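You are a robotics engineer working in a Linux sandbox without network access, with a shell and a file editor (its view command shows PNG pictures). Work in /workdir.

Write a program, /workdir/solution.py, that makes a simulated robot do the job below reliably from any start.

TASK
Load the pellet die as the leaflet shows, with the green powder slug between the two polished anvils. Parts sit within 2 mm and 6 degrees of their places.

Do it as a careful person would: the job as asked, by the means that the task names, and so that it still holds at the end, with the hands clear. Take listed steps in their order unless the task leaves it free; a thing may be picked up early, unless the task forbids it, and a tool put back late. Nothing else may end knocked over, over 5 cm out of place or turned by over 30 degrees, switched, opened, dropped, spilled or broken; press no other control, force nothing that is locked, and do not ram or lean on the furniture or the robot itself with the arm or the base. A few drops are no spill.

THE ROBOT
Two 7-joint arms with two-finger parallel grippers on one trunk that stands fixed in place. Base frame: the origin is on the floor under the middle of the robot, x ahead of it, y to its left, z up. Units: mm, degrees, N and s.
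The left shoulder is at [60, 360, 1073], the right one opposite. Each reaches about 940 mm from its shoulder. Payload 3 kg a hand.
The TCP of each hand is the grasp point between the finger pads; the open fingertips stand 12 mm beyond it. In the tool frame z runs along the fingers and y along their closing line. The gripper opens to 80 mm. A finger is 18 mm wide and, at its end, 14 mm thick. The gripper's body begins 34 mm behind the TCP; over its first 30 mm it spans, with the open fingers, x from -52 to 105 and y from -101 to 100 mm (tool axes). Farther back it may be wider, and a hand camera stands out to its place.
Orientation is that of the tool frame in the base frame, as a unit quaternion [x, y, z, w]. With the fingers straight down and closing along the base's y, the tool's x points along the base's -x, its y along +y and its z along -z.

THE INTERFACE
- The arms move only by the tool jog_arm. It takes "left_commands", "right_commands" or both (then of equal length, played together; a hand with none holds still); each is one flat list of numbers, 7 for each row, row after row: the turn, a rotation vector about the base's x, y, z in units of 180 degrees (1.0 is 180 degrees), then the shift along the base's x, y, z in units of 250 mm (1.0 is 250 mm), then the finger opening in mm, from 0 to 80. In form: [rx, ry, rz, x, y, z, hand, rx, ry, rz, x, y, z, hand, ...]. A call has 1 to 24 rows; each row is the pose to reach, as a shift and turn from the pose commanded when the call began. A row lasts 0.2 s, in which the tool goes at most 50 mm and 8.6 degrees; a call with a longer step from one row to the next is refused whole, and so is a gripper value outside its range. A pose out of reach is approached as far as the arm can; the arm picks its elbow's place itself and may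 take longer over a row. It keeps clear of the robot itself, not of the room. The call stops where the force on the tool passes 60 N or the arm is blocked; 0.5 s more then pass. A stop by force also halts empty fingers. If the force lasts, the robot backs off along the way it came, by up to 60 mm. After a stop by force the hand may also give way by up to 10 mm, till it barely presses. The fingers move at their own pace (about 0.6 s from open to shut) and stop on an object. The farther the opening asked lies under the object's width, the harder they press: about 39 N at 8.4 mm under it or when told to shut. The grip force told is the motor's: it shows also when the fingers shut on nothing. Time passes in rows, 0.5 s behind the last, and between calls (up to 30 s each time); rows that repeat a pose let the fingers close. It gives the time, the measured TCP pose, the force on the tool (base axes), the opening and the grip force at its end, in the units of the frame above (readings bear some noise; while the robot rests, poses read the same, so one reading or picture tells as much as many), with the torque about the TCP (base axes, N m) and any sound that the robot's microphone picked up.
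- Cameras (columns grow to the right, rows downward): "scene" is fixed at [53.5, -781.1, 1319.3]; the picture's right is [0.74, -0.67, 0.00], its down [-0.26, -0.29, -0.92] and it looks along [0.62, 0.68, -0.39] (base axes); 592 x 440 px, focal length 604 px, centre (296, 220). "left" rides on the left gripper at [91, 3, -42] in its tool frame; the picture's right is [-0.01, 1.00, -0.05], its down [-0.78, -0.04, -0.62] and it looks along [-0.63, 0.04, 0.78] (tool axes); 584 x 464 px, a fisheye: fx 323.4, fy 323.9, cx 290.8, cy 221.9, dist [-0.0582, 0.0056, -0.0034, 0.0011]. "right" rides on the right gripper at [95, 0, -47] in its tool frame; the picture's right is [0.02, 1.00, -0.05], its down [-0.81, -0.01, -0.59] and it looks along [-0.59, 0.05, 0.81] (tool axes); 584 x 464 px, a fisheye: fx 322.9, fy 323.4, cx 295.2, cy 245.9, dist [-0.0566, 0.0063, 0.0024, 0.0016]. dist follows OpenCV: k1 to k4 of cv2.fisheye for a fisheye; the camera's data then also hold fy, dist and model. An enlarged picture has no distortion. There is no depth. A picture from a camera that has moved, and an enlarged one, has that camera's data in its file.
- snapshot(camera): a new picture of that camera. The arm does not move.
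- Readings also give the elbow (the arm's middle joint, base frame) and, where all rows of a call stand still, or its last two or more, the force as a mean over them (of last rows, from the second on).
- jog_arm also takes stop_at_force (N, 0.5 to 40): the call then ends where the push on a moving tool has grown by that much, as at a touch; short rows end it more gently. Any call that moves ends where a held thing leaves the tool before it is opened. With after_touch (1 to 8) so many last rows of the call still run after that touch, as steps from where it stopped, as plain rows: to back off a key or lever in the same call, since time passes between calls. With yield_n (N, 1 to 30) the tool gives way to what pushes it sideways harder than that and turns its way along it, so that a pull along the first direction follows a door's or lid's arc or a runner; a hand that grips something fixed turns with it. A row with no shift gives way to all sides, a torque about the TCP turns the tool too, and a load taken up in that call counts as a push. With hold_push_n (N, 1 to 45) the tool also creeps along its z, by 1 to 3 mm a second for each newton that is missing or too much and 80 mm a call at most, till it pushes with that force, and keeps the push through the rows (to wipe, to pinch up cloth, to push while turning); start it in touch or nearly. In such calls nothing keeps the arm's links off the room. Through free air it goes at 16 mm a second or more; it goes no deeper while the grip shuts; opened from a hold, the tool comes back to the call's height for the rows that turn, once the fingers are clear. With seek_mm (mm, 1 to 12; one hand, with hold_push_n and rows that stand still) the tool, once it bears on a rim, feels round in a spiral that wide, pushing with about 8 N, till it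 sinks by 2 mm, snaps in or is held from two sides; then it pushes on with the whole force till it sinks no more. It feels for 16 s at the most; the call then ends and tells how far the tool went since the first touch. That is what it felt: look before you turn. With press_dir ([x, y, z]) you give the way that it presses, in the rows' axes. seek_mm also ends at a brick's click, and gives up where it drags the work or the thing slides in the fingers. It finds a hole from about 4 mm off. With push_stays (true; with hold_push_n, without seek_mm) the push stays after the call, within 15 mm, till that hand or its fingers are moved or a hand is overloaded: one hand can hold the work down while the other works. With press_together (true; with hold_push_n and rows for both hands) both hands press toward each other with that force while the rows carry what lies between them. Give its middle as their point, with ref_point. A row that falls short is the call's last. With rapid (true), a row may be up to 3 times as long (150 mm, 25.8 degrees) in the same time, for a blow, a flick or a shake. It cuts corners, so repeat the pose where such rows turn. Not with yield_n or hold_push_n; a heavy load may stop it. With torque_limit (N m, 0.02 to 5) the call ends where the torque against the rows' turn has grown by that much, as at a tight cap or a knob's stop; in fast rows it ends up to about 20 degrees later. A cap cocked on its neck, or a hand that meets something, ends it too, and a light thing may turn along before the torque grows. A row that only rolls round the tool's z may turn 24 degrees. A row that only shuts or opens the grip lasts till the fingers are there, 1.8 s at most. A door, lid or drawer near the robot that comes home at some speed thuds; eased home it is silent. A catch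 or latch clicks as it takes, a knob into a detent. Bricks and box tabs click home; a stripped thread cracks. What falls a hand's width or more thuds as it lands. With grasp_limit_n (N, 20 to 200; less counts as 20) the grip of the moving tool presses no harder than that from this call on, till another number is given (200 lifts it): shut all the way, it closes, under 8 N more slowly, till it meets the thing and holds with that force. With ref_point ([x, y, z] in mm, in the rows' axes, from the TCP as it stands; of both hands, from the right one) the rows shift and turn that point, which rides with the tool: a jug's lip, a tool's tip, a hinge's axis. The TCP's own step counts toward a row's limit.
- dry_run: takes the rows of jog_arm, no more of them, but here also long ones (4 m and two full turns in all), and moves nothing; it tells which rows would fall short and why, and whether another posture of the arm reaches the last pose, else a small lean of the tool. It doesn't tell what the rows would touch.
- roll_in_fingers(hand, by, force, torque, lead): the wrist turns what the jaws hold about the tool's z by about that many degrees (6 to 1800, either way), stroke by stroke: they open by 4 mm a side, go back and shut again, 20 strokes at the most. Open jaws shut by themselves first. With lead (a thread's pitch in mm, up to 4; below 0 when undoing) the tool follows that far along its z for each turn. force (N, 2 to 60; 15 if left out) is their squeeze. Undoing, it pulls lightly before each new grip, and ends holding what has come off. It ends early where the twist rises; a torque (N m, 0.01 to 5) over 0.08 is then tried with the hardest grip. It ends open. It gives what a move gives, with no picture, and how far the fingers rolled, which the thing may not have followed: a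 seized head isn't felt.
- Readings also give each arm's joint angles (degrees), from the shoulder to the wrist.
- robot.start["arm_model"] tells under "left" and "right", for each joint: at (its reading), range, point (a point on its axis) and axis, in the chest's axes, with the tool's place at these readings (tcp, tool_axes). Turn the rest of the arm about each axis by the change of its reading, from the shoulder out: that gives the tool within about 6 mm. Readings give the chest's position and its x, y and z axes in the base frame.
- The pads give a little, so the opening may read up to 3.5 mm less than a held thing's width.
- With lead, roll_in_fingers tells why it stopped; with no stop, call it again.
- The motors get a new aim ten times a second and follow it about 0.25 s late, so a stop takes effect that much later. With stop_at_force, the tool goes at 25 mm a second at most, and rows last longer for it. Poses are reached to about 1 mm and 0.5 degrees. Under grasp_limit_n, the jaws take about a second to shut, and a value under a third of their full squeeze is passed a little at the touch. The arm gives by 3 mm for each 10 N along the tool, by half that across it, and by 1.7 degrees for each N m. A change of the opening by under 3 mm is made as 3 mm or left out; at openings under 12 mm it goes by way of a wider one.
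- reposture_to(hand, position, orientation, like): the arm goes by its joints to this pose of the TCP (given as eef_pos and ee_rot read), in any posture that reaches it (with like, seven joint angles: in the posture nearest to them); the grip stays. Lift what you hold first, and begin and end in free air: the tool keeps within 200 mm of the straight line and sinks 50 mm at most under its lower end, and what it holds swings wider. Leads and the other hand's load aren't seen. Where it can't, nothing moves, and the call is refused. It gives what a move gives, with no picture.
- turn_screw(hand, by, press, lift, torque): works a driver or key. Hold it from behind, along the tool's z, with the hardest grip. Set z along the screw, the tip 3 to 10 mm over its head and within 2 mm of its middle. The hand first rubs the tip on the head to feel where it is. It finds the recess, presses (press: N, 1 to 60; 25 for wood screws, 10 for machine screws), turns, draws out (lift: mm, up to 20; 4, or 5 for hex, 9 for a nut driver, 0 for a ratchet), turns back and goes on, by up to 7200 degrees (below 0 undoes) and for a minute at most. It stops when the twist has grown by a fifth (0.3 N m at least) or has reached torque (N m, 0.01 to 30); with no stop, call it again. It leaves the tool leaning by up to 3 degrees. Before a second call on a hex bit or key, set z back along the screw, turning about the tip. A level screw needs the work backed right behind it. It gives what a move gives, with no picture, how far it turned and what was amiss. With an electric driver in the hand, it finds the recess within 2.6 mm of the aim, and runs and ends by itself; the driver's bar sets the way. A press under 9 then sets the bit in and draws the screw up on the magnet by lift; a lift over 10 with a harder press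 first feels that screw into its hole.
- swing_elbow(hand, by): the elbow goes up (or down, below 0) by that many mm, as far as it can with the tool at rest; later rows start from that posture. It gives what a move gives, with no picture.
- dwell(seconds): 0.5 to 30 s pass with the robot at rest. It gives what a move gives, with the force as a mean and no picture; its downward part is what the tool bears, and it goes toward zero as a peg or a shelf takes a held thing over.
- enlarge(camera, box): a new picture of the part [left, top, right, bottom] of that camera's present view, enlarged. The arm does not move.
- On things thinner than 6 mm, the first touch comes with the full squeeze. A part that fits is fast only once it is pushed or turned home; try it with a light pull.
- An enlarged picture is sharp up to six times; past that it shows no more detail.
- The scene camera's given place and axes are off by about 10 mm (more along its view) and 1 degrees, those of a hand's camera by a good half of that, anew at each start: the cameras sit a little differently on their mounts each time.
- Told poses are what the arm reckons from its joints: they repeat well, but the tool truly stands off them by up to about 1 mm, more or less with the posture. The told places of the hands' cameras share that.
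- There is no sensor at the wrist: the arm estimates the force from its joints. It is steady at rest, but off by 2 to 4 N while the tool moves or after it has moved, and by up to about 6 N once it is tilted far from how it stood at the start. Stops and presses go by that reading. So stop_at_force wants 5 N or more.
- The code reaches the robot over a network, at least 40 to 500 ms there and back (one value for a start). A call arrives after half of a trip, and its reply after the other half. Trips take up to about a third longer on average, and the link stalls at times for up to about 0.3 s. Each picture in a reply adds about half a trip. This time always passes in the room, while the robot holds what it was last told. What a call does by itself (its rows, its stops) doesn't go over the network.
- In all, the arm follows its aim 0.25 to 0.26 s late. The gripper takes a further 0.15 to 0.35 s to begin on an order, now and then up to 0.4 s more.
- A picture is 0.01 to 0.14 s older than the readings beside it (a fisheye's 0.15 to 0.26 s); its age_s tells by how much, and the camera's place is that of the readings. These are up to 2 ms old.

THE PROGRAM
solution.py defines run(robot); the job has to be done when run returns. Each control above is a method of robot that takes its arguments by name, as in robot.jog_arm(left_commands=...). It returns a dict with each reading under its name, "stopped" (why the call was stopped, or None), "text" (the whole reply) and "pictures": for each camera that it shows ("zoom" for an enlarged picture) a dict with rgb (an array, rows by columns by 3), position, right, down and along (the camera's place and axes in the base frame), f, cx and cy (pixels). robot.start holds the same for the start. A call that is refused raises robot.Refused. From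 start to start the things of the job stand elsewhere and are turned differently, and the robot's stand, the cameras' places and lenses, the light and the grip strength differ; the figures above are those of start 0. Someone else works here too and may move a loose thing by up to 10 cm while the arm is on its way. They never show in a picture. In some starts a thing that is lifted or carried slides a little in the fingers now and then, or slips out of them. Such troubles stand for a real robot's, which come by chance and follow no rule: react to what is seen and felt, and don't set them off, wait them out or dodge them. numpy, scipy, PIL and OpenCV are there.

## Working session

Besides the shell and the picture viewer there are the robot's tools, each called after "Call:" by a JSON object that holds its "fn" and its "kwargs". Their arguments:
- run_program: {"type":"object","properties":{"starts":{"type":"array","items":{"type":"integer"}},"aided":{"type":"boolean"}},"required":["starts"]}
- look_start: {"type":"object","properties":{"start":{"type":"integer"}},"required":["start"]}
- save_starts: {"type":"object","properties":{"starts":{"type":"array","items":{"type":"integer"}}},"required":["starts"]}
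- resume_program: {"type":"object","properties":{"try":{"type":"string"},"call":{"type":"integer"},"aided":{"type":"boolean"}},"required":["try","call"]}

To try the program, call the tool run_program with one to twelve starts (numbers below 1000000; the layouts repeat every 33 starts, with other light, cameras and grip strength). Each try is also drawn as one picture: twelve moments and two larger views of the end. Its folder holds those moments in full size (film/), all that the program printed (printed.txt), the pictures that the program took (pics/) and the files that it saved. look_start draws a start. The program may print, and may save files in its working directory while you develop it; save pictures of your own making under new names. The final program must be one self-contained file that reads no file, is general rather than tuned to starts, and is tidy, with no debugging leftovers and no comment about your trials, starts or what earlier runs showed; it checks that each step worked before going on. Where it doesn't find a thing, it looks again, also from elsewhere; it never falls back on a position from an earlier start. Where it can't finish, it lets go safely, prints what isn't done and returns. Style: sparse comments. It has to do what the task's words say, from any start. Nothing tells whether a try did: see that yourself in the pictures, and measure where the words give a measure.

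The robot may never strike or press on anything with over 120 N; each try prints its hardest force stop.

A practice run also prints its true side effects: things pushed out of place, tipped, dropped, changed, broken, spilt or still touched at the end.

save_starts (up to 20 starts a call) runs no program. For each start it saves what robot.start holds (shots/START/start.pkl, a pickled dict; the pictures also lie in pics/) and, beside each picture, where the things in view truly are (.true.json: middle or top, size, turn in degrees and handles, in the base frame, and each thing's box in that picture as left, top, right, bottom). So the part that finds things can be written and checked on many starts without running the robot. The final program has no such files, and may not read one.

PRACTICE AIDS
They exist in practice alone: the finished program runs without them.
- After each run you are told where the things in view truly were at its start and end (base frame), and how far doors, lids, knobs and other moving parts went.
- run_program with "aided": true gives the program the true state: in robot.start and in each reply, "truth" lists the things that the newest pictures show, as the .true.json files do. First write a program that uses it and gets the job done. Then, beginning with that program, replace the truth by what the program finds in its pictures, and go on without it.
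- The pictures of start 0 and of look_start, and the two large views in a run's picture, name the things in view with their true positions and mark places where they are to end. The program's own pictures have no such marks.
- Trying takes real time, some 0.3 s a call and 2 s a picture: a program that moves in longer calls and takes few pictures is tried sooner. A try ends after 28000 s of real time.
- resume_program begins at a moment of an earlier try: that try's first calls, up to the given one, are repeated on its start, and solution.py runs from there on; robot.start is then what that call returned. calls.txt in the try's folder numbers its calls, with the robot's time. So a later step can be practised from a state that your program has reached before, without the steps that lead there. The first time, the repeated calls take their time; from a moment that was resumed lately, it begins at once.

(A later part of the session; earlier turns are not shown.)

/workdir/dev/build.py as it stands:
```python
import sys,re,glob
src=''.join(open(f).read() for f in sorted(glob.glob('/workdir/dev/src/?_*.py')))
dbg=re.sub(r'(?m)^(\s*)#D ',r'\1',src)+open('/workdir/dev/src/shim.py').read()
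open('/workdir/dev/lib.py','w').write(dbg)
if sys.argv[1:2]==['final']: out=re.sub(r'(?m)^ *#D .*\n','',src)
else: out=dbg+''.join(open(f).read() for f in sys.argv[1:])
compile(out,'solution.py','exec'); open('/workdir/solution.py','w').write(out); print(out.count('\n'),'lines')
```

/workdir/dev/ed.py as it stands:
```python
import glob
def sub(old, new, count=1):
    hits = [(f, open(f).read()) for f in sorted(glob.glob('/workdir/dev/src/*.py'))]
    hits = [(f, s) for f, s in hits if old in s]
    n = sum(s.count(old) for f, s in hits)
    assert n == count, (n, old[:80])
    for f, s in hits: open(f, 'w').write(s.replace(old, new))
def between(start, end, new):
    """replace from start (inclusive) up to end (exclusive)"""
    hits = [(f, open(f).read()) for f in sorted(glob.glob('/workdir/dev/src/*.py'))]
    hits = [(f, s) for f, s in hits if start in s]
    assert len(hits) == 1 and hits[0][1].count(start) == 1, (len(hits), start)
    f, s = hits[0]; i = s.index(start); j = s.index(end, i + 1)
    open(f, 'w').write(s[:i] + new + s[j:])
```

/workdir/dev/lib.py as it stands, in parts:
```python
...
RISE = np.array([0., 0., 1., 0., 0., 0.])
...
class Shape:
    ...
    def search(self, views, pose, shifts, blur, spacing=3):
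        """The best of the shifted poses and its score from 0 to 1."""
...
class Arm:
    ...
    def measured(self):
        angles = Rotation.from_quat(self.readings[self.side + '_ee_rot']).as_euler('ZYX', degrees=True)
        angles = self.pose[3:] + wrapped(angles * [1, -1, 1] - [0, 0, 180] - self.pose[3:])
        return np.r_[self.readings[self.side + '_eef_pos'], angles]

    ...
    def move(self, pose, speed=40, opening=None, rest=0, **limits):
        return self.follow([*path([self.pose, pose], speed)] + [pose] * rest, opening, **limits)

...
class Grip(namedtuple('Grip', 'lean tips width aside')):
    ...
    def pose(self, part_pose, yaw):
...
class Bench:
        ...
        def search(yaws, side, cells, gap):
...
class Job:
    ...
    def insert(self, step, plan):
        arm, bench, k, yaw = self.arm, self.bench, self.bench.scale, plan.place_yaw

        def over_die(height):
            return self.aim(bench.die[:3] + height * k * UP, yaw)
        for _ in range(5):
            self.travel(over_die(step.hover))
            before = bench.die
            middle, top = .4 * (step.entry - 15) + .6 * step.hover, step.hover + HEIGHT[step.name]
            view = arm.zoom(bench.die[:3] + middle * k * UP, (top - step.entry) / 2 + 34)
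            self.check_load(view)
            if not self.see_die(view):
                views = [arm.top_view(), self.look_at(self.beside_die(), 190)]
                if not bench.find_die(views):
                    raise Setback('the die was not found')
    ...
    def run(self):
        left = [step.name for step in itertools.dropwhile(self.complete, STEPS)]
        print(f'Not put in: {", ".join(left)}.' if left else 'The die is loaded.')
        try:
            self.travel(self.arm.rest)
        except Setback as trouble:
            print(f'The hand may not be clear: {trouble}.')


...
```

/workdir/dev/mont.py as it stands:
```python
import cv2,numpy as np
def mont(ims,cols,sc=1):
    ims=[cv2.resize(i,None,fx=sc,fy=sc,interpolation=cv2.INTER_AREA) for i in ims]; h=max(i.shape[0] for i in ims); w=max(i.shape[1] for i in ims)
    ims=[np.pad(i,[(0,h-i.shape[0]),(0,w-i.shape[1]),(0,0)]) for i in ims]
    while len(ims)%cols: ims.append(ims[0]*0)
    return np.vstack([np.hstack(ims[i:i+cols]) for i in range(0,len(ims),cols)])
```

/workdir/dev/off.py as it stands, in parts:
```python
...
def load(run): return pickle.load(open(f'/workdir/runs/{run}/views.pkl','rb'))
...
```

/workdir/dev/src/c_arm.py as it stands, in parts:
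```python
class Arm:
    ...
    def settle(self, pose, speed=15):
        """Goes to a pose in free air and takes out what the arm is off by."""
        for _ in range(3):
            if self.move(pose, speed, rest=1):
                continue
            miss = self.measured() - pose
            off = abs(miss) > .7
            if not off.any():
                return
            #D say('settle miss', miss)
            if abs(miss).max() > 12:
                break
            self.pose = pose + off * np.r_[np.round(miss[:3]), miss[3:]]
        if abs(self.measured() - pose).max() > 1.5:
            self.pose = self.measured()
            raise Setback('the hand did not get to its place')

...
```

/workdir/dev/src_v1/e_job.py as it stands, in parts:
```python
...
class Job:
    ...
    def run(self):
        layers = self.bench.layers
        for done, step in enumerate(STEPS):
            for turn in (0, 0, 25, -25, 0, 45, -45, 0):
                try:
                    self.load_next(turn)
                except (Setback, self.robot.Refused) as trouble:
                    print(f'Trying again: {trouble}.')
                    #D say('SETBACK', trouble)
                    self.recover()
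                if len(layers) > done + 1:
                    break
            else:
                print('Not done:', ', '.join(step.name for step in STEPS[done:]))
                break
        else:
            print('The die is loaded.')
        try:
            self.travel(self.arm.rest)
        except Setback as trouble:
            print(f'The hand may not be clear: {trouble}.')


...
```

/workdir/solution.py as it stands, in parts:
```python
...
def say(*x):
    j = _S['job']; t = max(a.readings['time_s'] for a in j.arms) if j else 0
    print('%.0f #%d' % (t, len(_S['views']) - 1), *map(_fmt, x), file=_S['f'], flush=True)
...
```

```bash
cd /workdir && python3 dev/sum.py 77; grep -B6 -A8 "STOP.*force\|STOP.*60" runs/077_start367/out.txt | cut -c1-260 | head -50;  grep -B3 -A5 "tipped" runs/077_start369/out.txt | cut -c1-260 | head -30; grep -B8 -A3 "SETBACK" runs/077_start375/out.txt | cut -c1-260
```

```text
== 077_start364 391 #58 cpu 24.25 MB 320 | The die is loaded.
    T la/l0/6> [#16 STOP the force on the tool changed ] la/r0/1 an/r0/1 ba/l18/3 U sl/r0/1 U an/r-8/1 pl/r0/0 sm/r0/0....^
== 077_start367 393 #58 cpu 23.89 MB 317 | The die is loaded.
    T la/l0/6> la/r0/1 [#21 STOP the force on the tool passed i] U an/r0/0 ba/l10/2 U sl/r-8/2 an/r0/0 pl/r0/0 sm/r0/0:.^
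== 077_start369 400 #58 cpu 23.01 MB 317 | The die is loaded.
    T la/l0/9> la/r0/3 [#21 STOP the force on the tool passed i] U an/r0/0 ba/l18/3 U sl/r0/1 an/l18/4 U pl/l18/2 sm/r10/6..^
== 077_start372 451 #58 cpu 23.18 MB 319 | The die is loaded.
    T la/l0/7> [#16 STOP the force on the tool changed ] la/l0/0 an/l0/0 ba/l0/0 sl/l0/0 an/l0/0 pl/l0/0 sm/l0/1:..:..:::..:..:::..:::..:..::.^
== 077_start375 510 #64 cpu 26.58 MB 317 | The die is loaded.
    {#9 foot  -2.1 -0.2 2.1} T la/l0/6> [#16 STOP the force on the tool changed ] la/r0/1 an/r-8/1 ba/l-8/2 [#32 SETBA the hand did not get to its place] ba/l-8/1 sl/r0/1 an/l-8/2 {#50 die 0.90 -1.6 -0.2 2.4} {#51 die 0.90 -1.7 -0.0 2.6} pl/l-8/1 {#56 die 0.93 -1.8 0.3 2.7} {#57 die 0.91 -1.7 0.1 2.6} sm/l-8/4......:...^ {#62 die 0.81 -1.5 0.6 2.9} [#62 STOP the force on the tool changed ] {#63 die 0.85 -1.6 0.3 2.9} {#63 seated 0.24 -2.7 3.2 -38.4} [#63 ASKEW [0.4 0.0 108.6 -11.2 -23.0] 0.915 ERR[-0.6 1.] T [#63 STROK [-0.3 0.3 -0.7 0.4 -0.2 -0.0]] {#64 die 0.92 -1.5 -1.3 2.6}
== 077_start379 412 #58 cpu 24.09 MB 318 | The die is loaded.
    T la/l0/6> la/r0/1 U an/r0/0 ba/r-15/3 sl/r0/0 an/r0/0 pl/r0/0 sm/r0/0..:..:....:....^
== 077_start381 390 #58 cpu 24.79 MB 317 | The die is loaded.
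    T la/l0/6> la/r0/1 an/r0/0 ba/r25/5 sl/r0/0 [#39 SEEK [-0.6 0.2 -1.7 0.7 0.2 0.1] [2.30 -0.300 8.00] an/r0/0 pl/r0/0 sm/r0/0...^.^
== 077_start393 381 #61 cpu 24.00 MB 320 | The die is loaded.
    T la/l0/6> [#16 STOP the force on the tool changed ] la/l0/0 {#19 inspect 0.20 3.2 -16.8 -3.1} [#19 SETBA the large ring is not where it was seen] la/l0/0 an/l0/0 ba/l-8/1 sl/l0/1 [#42 SEEK [-0.3 -0.6 -0.6 0.6 -0.0 0.1] [1.300 -1.200 7] an/l0/3 pl/l-8/1 sm/l0/1...^
47 #11 find plunger [60.1 59.3 24.8 17.1] ERR[0.1 -0.5 -1.3]
47 #11 find anvil [50.9 45.4 16.2 15.9] ERR[-1.7 -0.9 -1.4]
47 #11 find anvil [45.4 16.2 16.1 15.9] ERR[0.3 -1.6 -2.4]
47 #11 TIP large ring -2.92 left 210.2 -1
47 #11 route [697.9 78.3 1067.1 168.2 0.0 0.0] [692.8 114.0 909.0 210.2 0.0 0.0] gap 20.71 7 [697.9 78.3 909.0] 1067.1 1067.1 0 [18.4 27.5 7.1 80.9 -3.5 71.8 14.2]
53 #12 inspect large ring [693.9 113.8 869.9 -0.1 0.0] share 0.791 moved [1.1 -0.2 -0.2] ERR[0.9 -0.2 -0.7] yaw -179
62 #12 STOP stopped in row 13 (left hand): the held thing left the tool; the comma [700.7 100.5 885.8 210.2 0.2 -12.1] aim [701.4 100.9 885.4 210.2 0.0 -12.0] [1.800 0.000 0.300] 41.50 17.60 [25.5 42.8 -2.4 81.1 -5.8 66.2 56.7]
62 #12 tipped 41.50 17.60 [1.800 0.000 0.300]
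67 #13 inspect large ring [698.7 103.5 870.9 20.7 10.2] share 0.918 moved [0.8 -3.4 1.0] ERR[0.2 -0.4 0.1] tilt 23 yaw -177
67 #13 PLAN large ring 5.81 left [698.7 103.5 870.9 20.7 10.2] lean 0 yaws 209.6 213.2 19.04 [749.7 20.5 862.1 0.0 0.0]
67 #13 route [697.9 106.9 918.6 210.2 0.0 0.0] [690.5 117.8 916.9 209.6 0.0 0.0] gap 19.56 7 [697.9 106.9 916.9] 918.6 918.6 0 [21.5 33.3 0.2 93.9 -0.5 52.8 52.2]
74 #14 inspect large ring [698.8 103.2 870.7 20.7 10.1] share 0.906 moved [0.0 -0.3 -0.2] ERR[0.2 -0.6 -0.2] tilt 23 yaw -177
80 #14 gripped 6.80 32.80 6.39
82 #15 load large ring share 0.880 True moved [-0.4 2.7 0.3 19.0 10.9] 6.80 32.40 ERR[0.7 -0.1 -0.2] tilt 22 yaw -176
82 #15 route [690.5 117.6 909.4 209.6 0.0 0.0] [739.5 34.6 906.6 213.2 0.0 0.0] gap 9.11 7 [701.4 99.1 906.6] 922.1 922.1 0 [20.9 32.3 0.2 96.9 -0.4 50.9 51.0]
--
129 #19 gripped 6.80 34.80 6.39
131 #20 load large ring share 0.925 True moved [-0.4 0.3 -0.2 0.0 -0.0] 6.50 34.60 ERR[0.3 -0.4 -0.8] yaw -174
131 #20 route [734.3 10.3 893.6 125.4 0.0 0.0] [630.9 -219.4 920.9 127.0 0.0 0.0] gap 9.91 7 [661.7 -151.0 920.9] 922.1 922.1 0 [17.7 54.1 18.0 63.8 -15.9 64.4 90.0]
136 #21 load large ring share 0.923 True moved [0.5 -0.0 0.1 -0.2 -0.3] 6.50 34.90 ERR[-0.1 -0.0 -0.7] yaw -173
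136 #21 die [646.1 -206.5 852.1] share 0.897 moved [0.2 1.5 0.1] ERR[-0.1 0.1 -0.2]
140 #21 lowered None [0.4 0.2 0.6 0.0 -0.1 -0.2] [0.600 -0.400 0.200] 6.50 34.40
141 #21 STOP stopped in row 1 (right hand): the force on the tool passed its limit  [631.2 -217.8 894.9 127.0 -0.1 -0.2] aim [630.6 -217.9 893.2 127.0 0.0 0.0] [1.200 0.300 1.000] 14.50 0.300 [-4.4 21.6 18.8 118.8 -10.4 40.9 74.0]
146 #21 clings 2.00 0.000
146 #22 die [646.3 -206.8 852.2] share 0.866 moved [0.1 -0.3 0.0] ERR[0.0 -0.2 -0.2]
146 #22 seated large ring share 0.873 colour 0.625 [-0.6 -0.2 -0.1 -0.0 -0.0] ERR[0.7 0.0 -0.6] yaw -177
146 #22 route [631.2 -217.8 920.9 127.0 0.0 0.0] [690.9 -66.2 1067.1 176.1 0.0 0.0] gap 18.16 7 [663.4 -136.0 1067.1] 920.9 1067.1 0 [-4.7 18.9 19.3 118.5 -8.9 43.9 73.0]
150 #22 settle miss [-0.5 -0.2 -0.8 -0.2 -0.1 -0.1]
152 #23 route [690.9 -66.2 1067.1 176.1 0.0 0.0] [697.1 68.1 1067.1 185.1 0.0 0.0] gap 99.00 7 [693.6 -6.8 1067.1] 1067.1 1067.1 0 [1.9 30.0 30.3 81.1 -15.3 72.8 37.5]
155 #24 unwind [20.9 50.7 28.3 46.1 -21.4 87.1 35.6]
157 #24 unwound [32.2 48.2 3.5 46.3 -2.4 85.6 29.5]
38 #11 TIP large ring -1.699 left 140.0 -1
38 #11 route [711.2 60.6 1074.0 166.9 0.0 0.0] [721.2 230.8 916.4 140.0 0.0 0.0] gap 20.55 7 [716.8 155.9 916.4] 1074.0 1074.0 0 [17.5 32.1 10.1 72.8 -5.5 75.6 14.2]
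42 #12 inspect large ring [721.9 231.3 876.7 -0.5 -0.9] share 0.836 moved [0.7 0.5 -0.4] ERR[-0.1 -0.7 0.4] tilt 1 yaw 155
50 #12 tipped 48.60 6.60 [2.00 2.10 0.300]
54 #13 inspect large ring [714.4 222.2 876.0 11.9 -13.3] share 0.928 moved [-2.4 -2.9 -0.7] ERR[-0.2 -0.3 -0.4] tilt 18 yaw 154
54 #13 PLAN large ring 8.86 left [714.4 222.2 876.0 11.9 -13.3] lean 0 yaws 139.2 250.1 21.75 [729.5 103.8 869.0 0.0 0.0]
54 #13 route [716.8 225.2 925.4 140.0 0.0 0.0] [727.3 237.5 921.9 139.2 0.0 0.0] gap 19.56 7 [716.8 225.2 921.9] 925.4 925.4 0 [4.0 30.5 8.8 97.9 -5.9 52.2 -24.9]
58 #14 inspect large ring [714.4 222.1 876.1 11.9 -13.3] share 0.942 moved [-0.0 -0.1 0.1] ERR[-0.2 -0.4 -0.3] tilt 18 yaw 154
64 #14 gripped 7.60 16.80 7.29
192 #31 inspect barrel [743.9 260.1 860.0 0.0 0.0] share 0.894 moved [1.5 2.3 -1.3] ERR[-1.1 -0.9 1.0]
194 #31 settle miss [-0.3 -0.7 0.4 -0.2 0.0 0.2]
199 #31 gripped 47.60 48.00 47.88
201 #32 load barrel share 0.942 True moved [-0.3 -0.4 -0.3 0.0 0.2] 47.60 47.80 ERR[-1.0 -0.6 0.3]
201 #32 route [743.7 260.2 917.9 158.9 -8.0 0.0] [734.0 -85.3 978.4 133.9 -8.0 0.0] gap 17.96 7 [717.8 36.1 861.3] 956.3 978.4 0 [6.1 30.8 2.1 100.6 1.0 40.8 -14.2]
207 #32 settle miss [-0.5 0.8 -0.0 0.1 -0.0 -0.2]
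208 #32 settle miss [-0.6 0.7 -0.1 0.1 -0.0 -0.2]
210 #32 settle miss [-0.4 -1.7 0.5 0.1 -0.0 -0.2]
210 #32 SETBACK the hand did not get to its place
210 #32 route [733.6 -87.0 978.9 134.0 -8.0 -0.2] [743.7 260.7 924.2 158.9 -8.0 0.0] gap 26.35 7 [741.5 185.8 924.2] 978.9 978.9 0 [28.0 52.9 9.9 53.5 -7.0 66.1 -10.2]
215 #33 load barrel share 0.970 True moved [0.2 0.1 -0.1 -0.0 0.4] 47.60 47.70 ERR[-0.9 -0.6 0.6]
223 #33 route [743.4 260.7 980.3 158.9 -8.0 0.0] [667.0 218.2 1066.3 178.9 0.0 0.0] gap 61.24 7 [732.5 254.6 1066.3] 980.3 1066.3 0 [5.2 25.9 3.0 98.4 0.6 48.1 -13.7]
```

```bash
cd /workdir && grep -l "passed its limit" runs/*/out.txt | tr '\n' ' '; echo; grep -h -B1 "passed its limit" runs/0[4-7]*/out.txt | cut -c1-250; grep -h "lowered" runs/0[5-7]*/out.txt | awk '$(NF-1)<9 && $(NF-1)>5' | wc -l; python3 - <<'E'
import pickle,numpy as np
for r in ('077_start367','077_start369'):
    f=open(f'runs/{r}/tape.pkl','rb'); pickle.load(f); T=[]
    while True:
        try: T.append(pickle.load(f))
        except EOFError: break
    for i,(n,kw,rep) in enumerate(T):
        if isinstance(rep,dict) and rep.get('stopped') and 'passed its' in rep['stopped']:
            for n,kw,rep in T[i-1:i+2]:
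                print(r,i,n,{k:(np.round(np.reshape(v,(-1,7))[-1]*[180,180,180,250,250,250,1],1) if 'commands' in k else v) for k,v in kw.items()},rep['right_eef_pos'],rep['right_grip_width'],rep['right_ft_force'],rep['stopped'])
E
```

```text
runs/077_start367/out.txt runs/077_start369/out.txt 
140 #21 lowered None [0.4 0.2 0.6 0.0 -0.1 -0.2] [0.600 -0.400 0.200] 6.50 34.40
141 #21 STOP stopped in row 1 (right hand): the force on the tool passed its limit  [631.2 -217.8 894.9 127.0 -0.1 -0.2] aim [630.6 -217.9 893.2 127.0 0.0 0.0] [1.200 0.300 1.000] 14.50 0.300 [-4.4 21.6 18.8 118.8 -10.4 40.9 74.0]
--
118 #21 die [759.7 -82.3 859.2] share 0.911 moved [1.1 0.5 0.1] ERR[-0.1 0.5 -0.1]
123 #21 STOP stopped in row 9 (right hand): the force on the tool passed its limit  [739.2 -89.6 906.2 110.6 0.0 0.0] aim [739.3 -89.7 903.9 110.7 0.0 0.0] [-1.300 0.000 2.10] 8.00 16.70 [6.6 44.5 20.4 79.5 -16.6 58.9 99.6]
123 #21 lowered stopped in row 9 (right hand): the force on the tool passed its limit  [-0.1 0.1 2.3 -0.1 0.0 0.0] [-1.300 0.000 2.10] 8.00 16.70
39
077_start367 93 jog_arm {'right_commands': array([ 0. ,  0. ,  0. ,  0. ,  0. , -9.6,  3. ]), 'stop_at_force': 10} [631.0, -217.7, 893.8] 6.5 [0.6, -0.4, 0.2] None
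077_start367 93 jog_arm {'right_commands': array([ 0.,  0.,  0.,  0.,  0.,  0., 15.]), 'grasp_limit_n': 200} [631.2, -217.8, 894.9] 14.5 [1.2, 0.3, 1.0] stopped in row 1 (right hand): the force on the tool passed its limit at 60 N (the readings are from after the stop); the commanded pose is now the measured one
077_start367 93 jog_arm {'right_commands': array([-0.1,  0.2, -0. ,  0. ,  0. , 26. , 15. ])} [630.6, -217.6, 919.5] 15.2 [1.0, 0.4, 1.4] None
077_start369 91 jog_arm {'right_commands': array([  0. ,   0. ,   0. ,   1. ,   0.4, -20.6,   3. ])} [739.2, -89.3, 915.0] 8.0 [-1.2, 0.0, 1.5] None
077_start369 91 jog_arm {'right_commands': array([  0.,   0.,   0.,   0.,   0., -11.,   3.]), 'stop_at_force': 10} [739.2, -89.6, 906.2] 8.0 [-1.3, 0.0, 2.1] stopped in row 9 (right hand): the force on the tool passed its limit at 60 N (the readings are from after the stop); the commanded pose is now the measured one
077_start369 91 jog_arm {'right_commands': array([ 0.,  0.,  0.,  0.,  0.,  0., 16.]), 'grasp_limit_n': 200} [739.5, -89.8, 904.8] 16.0 [-1.4, 1.0, 2.1] None
```

```bash
cd /workdir && grep -rhoI "passed its limit at [0-9]* N" runs --include=*.txt | sort | uniq -c; grep -rlI "passed its limit" runs --include=*.txt | head -20; ls runs/077_start367; python3 - <<'E'
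import glob,re,numpy as np
rows=[]
for f in sorted(glob.glob('runs/0[3-7]*/out.txt')):
    L=open(f).read().splitlines()
    for i,l in enumerate(L):
        w=l.split()
        if len(w)>3 and w[2]=='lowered':
            try: wd=float(w[-2])
            except: continue
            if 5<wd<9:
                m=re.findall(r'\[(.*?)\]',l); d=[x for x in L[max(0,i-4):i] if ' die ' in x]
                e=re.search(r'ERR\[(.*?)\]',d[-1]) if d else None
                rows.append((f[5:17],'stop' if 'stopped' in l else '-',m[-2].split()[2],m[-1].split()[2],e[1].split()[2] if e else '?',w[-1]))
print(len(rows),sum(r[1]=='stop' for r in rows))
for i in range(max(0,len(rows)-60),len(rows),3): print(' | '.join(' '.join(r) for r in rows[i:i+3]))
E
```

```text
      3 passed its limit at 60 N
runs/077_start369/out.txt
runs/077_start367/out.txt
runs/013_start0/printed.txt
calls.txt
film
film.png
out.txt
pics
printed.txt
solution.py
tape.pkl
views.pkl
89 1
049_start15/ - 2.0 4.80 -0.9 26.70 | 049_start15/ - 2.3 4.00 -0.8 26.90 | 049_start15/ - 2.5 8.60 -0.9 26.50
049_start15/ - 2.2 5.90 -1.0 25.90 | 049_start15/ - 2.5 3.80 -0.7 25.90 | 049_start15/ - 2.4 7.10 -0.6 25.70
049_start15/ - 2.3 4.50 -0.6 25.30 | 049_start15/ - 2.5 5.50 -0.6 25.80 | 049_start15/ - 2.4 7.20 -0.9 24.40
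049_start15/ - 2.5 3.90 -0.8 24.50 | 049_start15/ - 2.2 6.30 -0.9 24.40 | 049_start15/ - 2.2 6.50 -0.8 24.10
049_start15/ - 2.6 4.40 -0.8 24.20 | 049_start15/ - 1.0 1.600 -0.9 11.00 | 049_start16/ - 0.2 -1.100 1.0 12.20
049_start17/ - 0.8 2.80 1.0 23.90 | 049_start19/ - 0.7 2.50 0.7 25.20 | 049_start20/ - 0.5 1.400 1.1 28.10
049_start24/ - 0.7 1.900 0.7 36.40 | 049_start28/ - 0.6 4.30 0.3 36.60 | 049_start30/ - 0.9 3.60 0.2 20.50
055_start2/o - 0.8 2.70 0.8 17.20 | 055_start4/o - 0.7 3.50 -0.4 18.10 | 055_start9/o - 1.8 5.60 -0.9 18.50
056_start3/o - 0.9 2.60 -1.1 25.80 | 056_start6/o - 0.4 -1.400 -0.5 25.30 | 059_start1/o - 1.6 5.40 -0.6 45.70
060_start104 - 2.2 2.40 -0.4 23.40 | 060_start119 - 1.4 3.20 1.2 29.00 | 060_start121 - 1.0 0.200 0.1 26.40
060_start122 - 1.8 6.40 0.0 19.10 | 060_start124 - 0.5 3.00 -0.5 17.90 | 060_start128 - 0.3 -0.300 1.0 18.40
060_start130 - -0.1 -0.200 0.2 16.50 | 060_start131 - 2.3 4.00 0.6 30.90 | 068_start106 - 1.9 5.00 -0.4 26.00
068_start109 - 1.5 5.10 1.1 49.90 | 068_start112 - 1.8 2.50 -1.0 39.40 | 068_start113 - 0.9 -0.400 0.2 13.20
068_start120 - 0.0 1.300 -0.6 20.30 | 068_start130 - 0.8 3.30 0.3 13.20 | 069_start206 - 0.6 3.00 0.2 16.20
069_start209 - 0.5 -1.000 -0.5 13.90 | 069_start231 - 0.6 0.800 0.1 26.80 | 069_start234 - 1.7 5.90 -0.7 20.50
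069_start248 - 0.8 2.20 1.2 25.10 | 069_start269 - 2.3 3.00 0.2 26.20 | 069_start288 - 1.1 3.30 1.0 43.30
069_start299 - 0.9 2.30 0.6 47.60 | 070_start248 - 1.5 3.10 1.2 22.50 | 071_start122 - 2.0 4.80 0.4 17.40
071_start248 - 1.0 4.30 1.1 26.10 | 077_start364 - 0.8 -0.800 -0.5 42.20 | 077_start367 - 0.6 0.200 -0.2 34.40
077_start369 stop 2.3 2.10 -0.1 16.70 | 077_start372 - 1.9 4.40 -0.8 45.30 | 077_start375 - 0.4 2.60 1.2 32.30
077_start379 - 0.7 6.60 0.0 19.40 | 077_start381 - 0.6 -0.300 0.9 25.20 | 077_start393 - 1.1 4.50 0.4 43.80
```

```bash
cd /workdir && grep -B6 -A3 "passed its limit" runs/013_start0/printed.txt | cut -c1-260; sed -n 88,96p runs/077_start369/calls.txt | cut -c1-200; sed -n 91,96p runs/077_start367/calls.txt | cut -c1-200; cat dev/x_res.py; cat dev/see.py | head -20
```

```text
[[  0.     1.     2.     3.     4.     5.     6.     7.     8.  ]
 [  1.1    1.2    1.8    2.3    2.8    3.8    4.2    5.1    7.4 ]
 [  1.21   0.87  -2.59  -3.45  -4.41  -8.84 -10.14 -10.97 -10.99]
 [  0.3    0.7    2.1    3.1    4.     4.8    5.6    6.9    8.8 ]
 [ 44.8   44.8   44.8   44.8   44.8   44.8   44.8   44.8   44.8 ]
 [ 19.3   19.4   19.1   19.4   19.5   19.4   19.6   19.4   19.7 ]]
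   STOP stopped in row 3 (left hand): the force on the tool passed its limit at 60 N (the readings
   STOP stopped in row 3 (left hand): the force on the tool passed its limit at 60 N (the readings
   STOP stopped in row 5 (left hand): the force on the tool passed its limit at 60 N (the readings
     released [('large sea', [662.0, 264.0, 870.0], 5, -1.0), ('die parts', [701.0, 147.0, 860.0], 0, -92.0)]
[[ 8.3   8.2   7.5   7.2   7.1   6.9   6.9   6.9   6.9   6.8   6.8   6.8   6.8   6.8 ]
 [ 1.12  3.41 40.95 40.95 10.28  8.54 10.64 12.59 14.58 16.56 18.52 20.5  22.46 24.43]]
88 117.3 s jog_arm
89 118.2 s jog_arm
90 118.3 s enlarge
91 119.9 s jog_arm
92 122.6 s jog_arm
93 124.1 s jog_arm
94 125.7 s jog_arm
95 127.7 s jog_arm
96 127.7 s enlarge
91 136.2 s enlarge
92 138.0 s jog_arm
93 140.3 s jog_arm
94 141.3 s jog_arm
95 143.0 s jog_arm
96 145.6 s jog_arm
_CASES = {342: (6, [(661, 260), (671, 178)], None), 346: (4, [(666, 145), (675, 63)], (756, -143)), 248: (4, [(641, 268), (642, 188)], (680, -50))}
def resume(job, case):
    n, posts, lead = _CASES[case]; b = job.bench
    low = min(job.arms, key=lambda a: a.pose[2]); job.arm = low
    low.pose[3] = low.measured()[3]
    low.move(np.r_[low.pose[:2], max(low.pose[2], 1060), low.pose[3:]], opening=80); job.travel(low.rest); job.arm = None
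    b.layers += [(s.name, s.seat) for s in STEPS[:n]]
    job.explore(0)
    for name, p in zip(RINGS, posts): b.posts[name] = (np.r_[p, 0] - b.board) @ b.board_axes * [1, 1, 0]
    if lead: b.laid_at = [np.r_[lead, b.level]]
    return n
def finish(job, n):
    print([s.name for s in itertools.dropwhile(job.complete, STEPS[n:])]); job.travel(job.arm.rest)
import sys,pickle,cv2,numpy as np; sys.path.insert(0,'/workdir/dev')
from mont import mont
# see.py cols scale run:idx,idx ...
ims=[]
for a in sys.argv[3:]:
    r,sel=a.split(':'); L=pickle.load(open(f'/workdir/runs/{r}/views.pkl','rb'))
    idx=[i for i,v in enumerate(L) if v['marks']] if sel=='m' else [j for s in sel.split(',') for j in (range(int(s.split('-')[0]),int(s.split('-')[1])+1) if '-' in s else [int(s)])]
    for i in idx:
        v=L[i]; im=cv2.imdecode(v['jpg'],1)[...,::-1].copy(); c=cv2.imdecode(v['clear'],0); cv2.drawContours(im,cv2.findContours(c,cv2.RETR_LIST,cv2.CHAIN_APPROX_SIMPLE)[0],-1,(255,128,0),1)
        for m,col in zip(v['marks'],[(0,255,255),(0,255,0),(255,0,255)]*9):
            for q in m:
                if abs(q).max()<5000: cv2.circle(im,tuple(np.round(q*16).astype(int)),14,col,-1,cv2.LINE_AA,4)
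        im=cv2.resize(im,(584,584),interpolation=cv2.INTER_AREA) if float(sys.argv[2])<=1 else im
        cv2.putText(im,f"{r[-2:]}:{i}",(4,30),0,1.1,(0,255,255),2); ims.append(im)
cv2.imwrite('/workdir/dev/m1.png',mont(ims,int(sys.argv[1]),min(1,float(sys.argv[2])))); print(len(ims))
```

```bash
cd /workdir && python3 dev/see.py 2 1 077_start369:21-22 077_start367:21-22
```

```text
4
```

View /workdir/dev/m1.png

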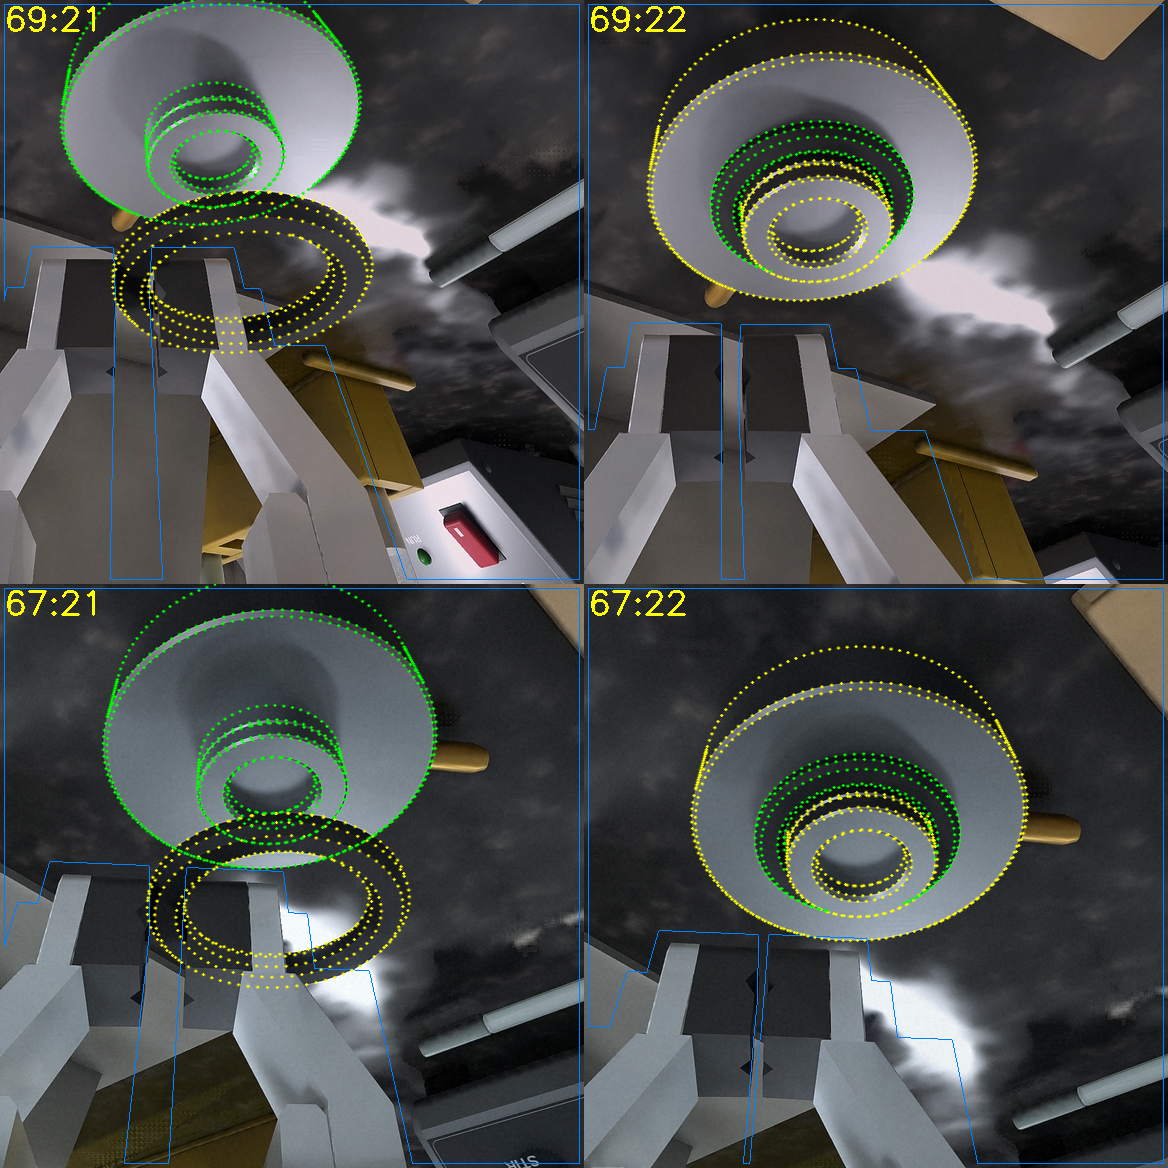

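```bash
cd /workdir && cat > dev/x_b.py <<'E'
def experiment(job):
    arm = min(job.arms, key=lambda a: a.pose[2]); job.arm = arm; arm.opening = 3
    top = arm.pose.copy(); o = []
    def rep(tag, why): print(tag, round(arm.measured()[2] - top[2], 1), arm.readings[arm.side + '_ft_force'], arm.readings[arm.side + '_wrist_torque'], arm.width, (why or '')[28:90])
    for depth, speed in ((11, 1.5), (11, 1.5), (11, .7), (10, 1.5), (12, 1.5), (11, 3)):
        rep((depth, speed), arm.move(top - depth * RISE, speed, rest=1, stop_at_force=10))
        arm.move(top, 3, rest=2)
    for d in np.arange(7, 12.1, .5):
        rep(d, arm.move(top - d * RISE, 1.5, rest=2))
    arm.move(top, 3, rest=2)
E
python3 dev/build.py dev/x_b.py
```

```text
1836 lines
```

Call:
{"fn": "resume_program", "kwargs": {"try": "077_start369", "call": 91, "aided": true}}

```text
start 369: the program ran to its end; ended at 162 s after 26 calls; force stops 0; side effects: die seal is still touched; picture: runs/078_start369/film.png
truly, at the start (base frame, mm): die foot middle [759.0, -92.0, 876.0], turned 175.0 degrees; large seal ring middle [722.0, 232.0, 879.0], turned 155.0 degrees; polished anvil middle [709.0, 66.0, 877.0], turned 81.0 degrees; die barrel middle [801.0, 196.0, 895.0], turned 91.0 degrees; green powder slug middle [684.0, 27.0, 875.0], turned 64.0 degrees; polished anvil middle [777.0, 97.0, 877.0], turned 56.0 degrees; long plunger middle [784.0, 32.0, 896.0], turned -155.0 degrees; small seal ring middle [715.0, 155.0, 879.0], turned -28.0 degrees; die leaflet middle [756.0, -387.0, 992.0], turned -98.0 degrees; die parts board middle [754.0, 124.0, 870.0], turned -96.0 degrees; chalk suspension tube middle [921.0, -330.0, 911.0], turned -96.0 degrees; chalk suspension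 tube middle [929.0, -254.0, 911.0], turned -96.0 degrees; settled oxide tube middle [914.0, -406.0, 911.0], turned -96.0 degrees; yellow tube rack middle [920.0, -349.0, 883.0], turned -96.0 degrees
truly, at the end (base frame, mm): die foot middle [759.0, -92.0, 876.0], turned 175.0 degrees; large seal ring middle [759.0, -83.0, 904.0], turned -93.0 degrees; polished anvil middle [709.0, 66.0, 877.0], turned 81.0 degrees; die barrel middle [801.0, 197.0, 895.0], turned 91.0 degrees; green powder slug middle [684.0, 28.0, 875.0], turned 64.0 degrees; polished anvil middle [777.0, 97.0, 877.0], turned 56.0 degrees; long plunger middle [784.0, 32.0, 896.0], turned -155.0 degrees; small seal ring middle [715.0, 155.0, 879.0], turned -28.0 degrees; glass rod middle [922.0, -51.0, 863.0], turned -100.0 degrees; die parts board middle [754.0, 124.0, 870.0], turned -96.0 degrees; hot plate stirrer speed dial middle [970.0, -125.0, 915.0], turned to 122.9 degrees (shut 0.0, open 240.0); hot plate stirrer power switch middle [982.0, -75.0, 908.0], turned to -7.0 degrees (shut -7.0, open 7.0); chalk suspension tube middle [929.0, -254.0, 911.0], turned -96.0 degrees; hot plate stirrer heat dial middle [992.0, -25.0, 915.0], turned to 134.8 degrees (shut 0.0, open 240.0); main bench first top drawer middle [855.0, 24.0, 687.0], slid to 0.0 (shut 0.0, open 370.0); die leaflet middle [756.0, -387.0, 992.0], turned -98.0 degrees
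truly, parts that move: hot plate stirrer heat dial turns from 0 (shut) to 240 (open) degrees: 134.8 at the start, 134.8 to 134.8 on the way, 134.8 at the end; balance tare button slides from 0 (shut) to 3 (open) mm: -0 at the start, -0 to -0 on the way, -0 at the end; hot plate stirrer power switch turns from -7 (shut) to 7 (open) degrees: -7 at the start, -7 to -7 on the way, -7 at the end; hot plate stirrer speed dial turns from 0 (shut) to 240 (open) degrees: 122.9 at the start, 122.9 to 122.9 on the way, 122.9 at the end; balance power switch turns from -7 (shut) to 7 (open) degrees: -7 at the start, -7 to -7 on the way, -7 at the end; main bench first top drawer slides from 0 (shut) to 370 (open) mm: 0 at the start, 0 to 0 on the way, 0 at the end; main bench first upper drawer slides from 0 (shut) to 370 (open) mm: 34.6 at the start, 34.6 to 34.6 on the way, 34.6 at the end
(11, 1.5) -9.8 [-6.5, -2.7, 15.0] [0.02, -0.16, -0.01] 8.0 
(11, 1.5) -9.9 [-4.9, -0.2, 8.6] [-0.16, -0.23, 0.02] 8.0 
(11, 0.7) -10.0 [-5.7, -1.0, 9.8] [-0.13, -0.01, 0.03] 8.0 
(10, 1.5) -10.0 [0.0, 0.0, 2.4] [-0.08, -0.06, 0.02] 8.0 
(12, 1.5) -9.6 [-1.4, -0.6, 5.8] [-0.08, -0.06, 0.0] 8.0 
(11, 3) -10.0 [-0.5, -0.2, 4.1] [-0.12, -0.13, 0.01] 8.0 
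7.0 -6.7 [1.0, -0.8, 0.7] [0.0, 0.02, -0.08] 8.0 
7.5 -7.7 [0.5, -0.5, 1.4] [0.0, -0.01, -0.1] 8.0 
8.0 -7.7 [0.6, -0.5, 1.3] [0.0, 0.01, -0.09] 8.0 
8.5 -8.9 [0.8, -0.3, 1.3] [-0.05, 0.09, -0.11] 8.0 
9.0 -8.8 [0.8, -0.3, 1.3] [-0.07, 0.1, -0.08] 8.0 
9.5 -9.9 [0.6, -0.5, 1.7] [-0.03, 0.12, 0.01] 8.0 
10.0 -9.8 [0.6, -0.5, 1.6] [-0.02, 0.13, 0.0] 8.0 
10.5 -10.1 [0.9, -0.7, 2.5] [-0.03, 0.04, -0.06] 8.0 
11.0 -10.1 [0.4, -0.7, 2.9] [-0.03, 0.04, -0.06] 8.0 
11.5 -10.1 [0.6, -0.8, 3.2] [-0.03, 0.02, -0.06] 8.0 
12.0 -10.1 [0.3, -1.1, 5.2] [-0.08, 0.06, -0.02] 8.0
```

```bash
cd /workdir/dev && python3 - <<'E'
from ed import *
sub('''        for _ in range(3):
            if self.move(pose, speed, rest=1):''','''        for _ in range(5):
            if self.move(pose, speed, rest=1):''')
sub('''        except Setback as trouble:
            print(f'The hand may''','''        except (Setback, self.robot.Refused) as trouble:
            print(f'The hand may''')
E
grep -n -A16 "def settle" src/c_arm.py; grep -c "settle miss" ../runs/077*/out.txt
```

```text
78:    def settle(self, pose, speed=15):
79-        """Goes to a pose in free air and takes out what the arm is off by."""
80-        for _ in range(5):
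81-            if self.move(pose, speed, rest=1):
82-                continue
83-            miss = self.measured() - pose
84-            off = abs(miss) > .7
85-            if not off.any():
86-                return
87-            #D say('settle miss', miss)
88-            if abs(miss).max() > 12:
89-                break
90-            self.pose = pose + off * np.r_[np.round(miss[:3]), miss[3:]]
91-        if abs(self.measured() - pose).max() > 1.5:
92-            self.pose = self.measured()
93-            raise Setback('the hand did not get to its place')
94-
../runs/077_start364/out.txt:27
../runs/077_start367/out.txt:12
../runs/077_start369/out.txt:14
../runs/077_start372/out.txt:14
../runs/077_start375/out.txt:21
../runs/077_start379/out.txt:8
../runs/077_start381/out.txt:8
../runs/077_start393/out.txt:14
```

```bash
cd /workdir/dev && grep -h " STOP " ../runs/0[5-7]*/out.txt | sed 's/.*hand): //; s/^[0-9]* #[0-9]* STOP //' | cut -c1-32 | sed 's/\[.*//' | sort | uniq -c; python3 - <<'E'
from ed import *
sub('''            if self.move(pose, speed, rest=1):
                continue
            miss = self.measured() - pose
            off = abs(miss) > .7
            if not off.any():
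                return
            #D say('settle miss', miss)
            if abs(miss).max() > 12:
''','''            why = self.move(pose, speed, rest=1)
            if why and 'left the tool' in why:
                continue
            miss = self.measured() - pose
            off = abs(miss) > .7
            if not off.any():
                return
            #D say('settle miss', miss)
            if why or abs(miss).max() > 12:
''')
E
python3 build.py final; cd ..; awk 'length>120' solution.py | wc -l; grep -c "#D\|say(\|_S\[" solution.py; python3 -m pyflakes solution.py 2>&1 | head
```

```text
      2 it sank and bears again, or is h
     12 out of reach 
     39 the force on the tool changed by
      2 the force on the tool passed its
     99 the held thing left the tool; th
1739 lines
0
0
python3.13: No module named pyflakes
```

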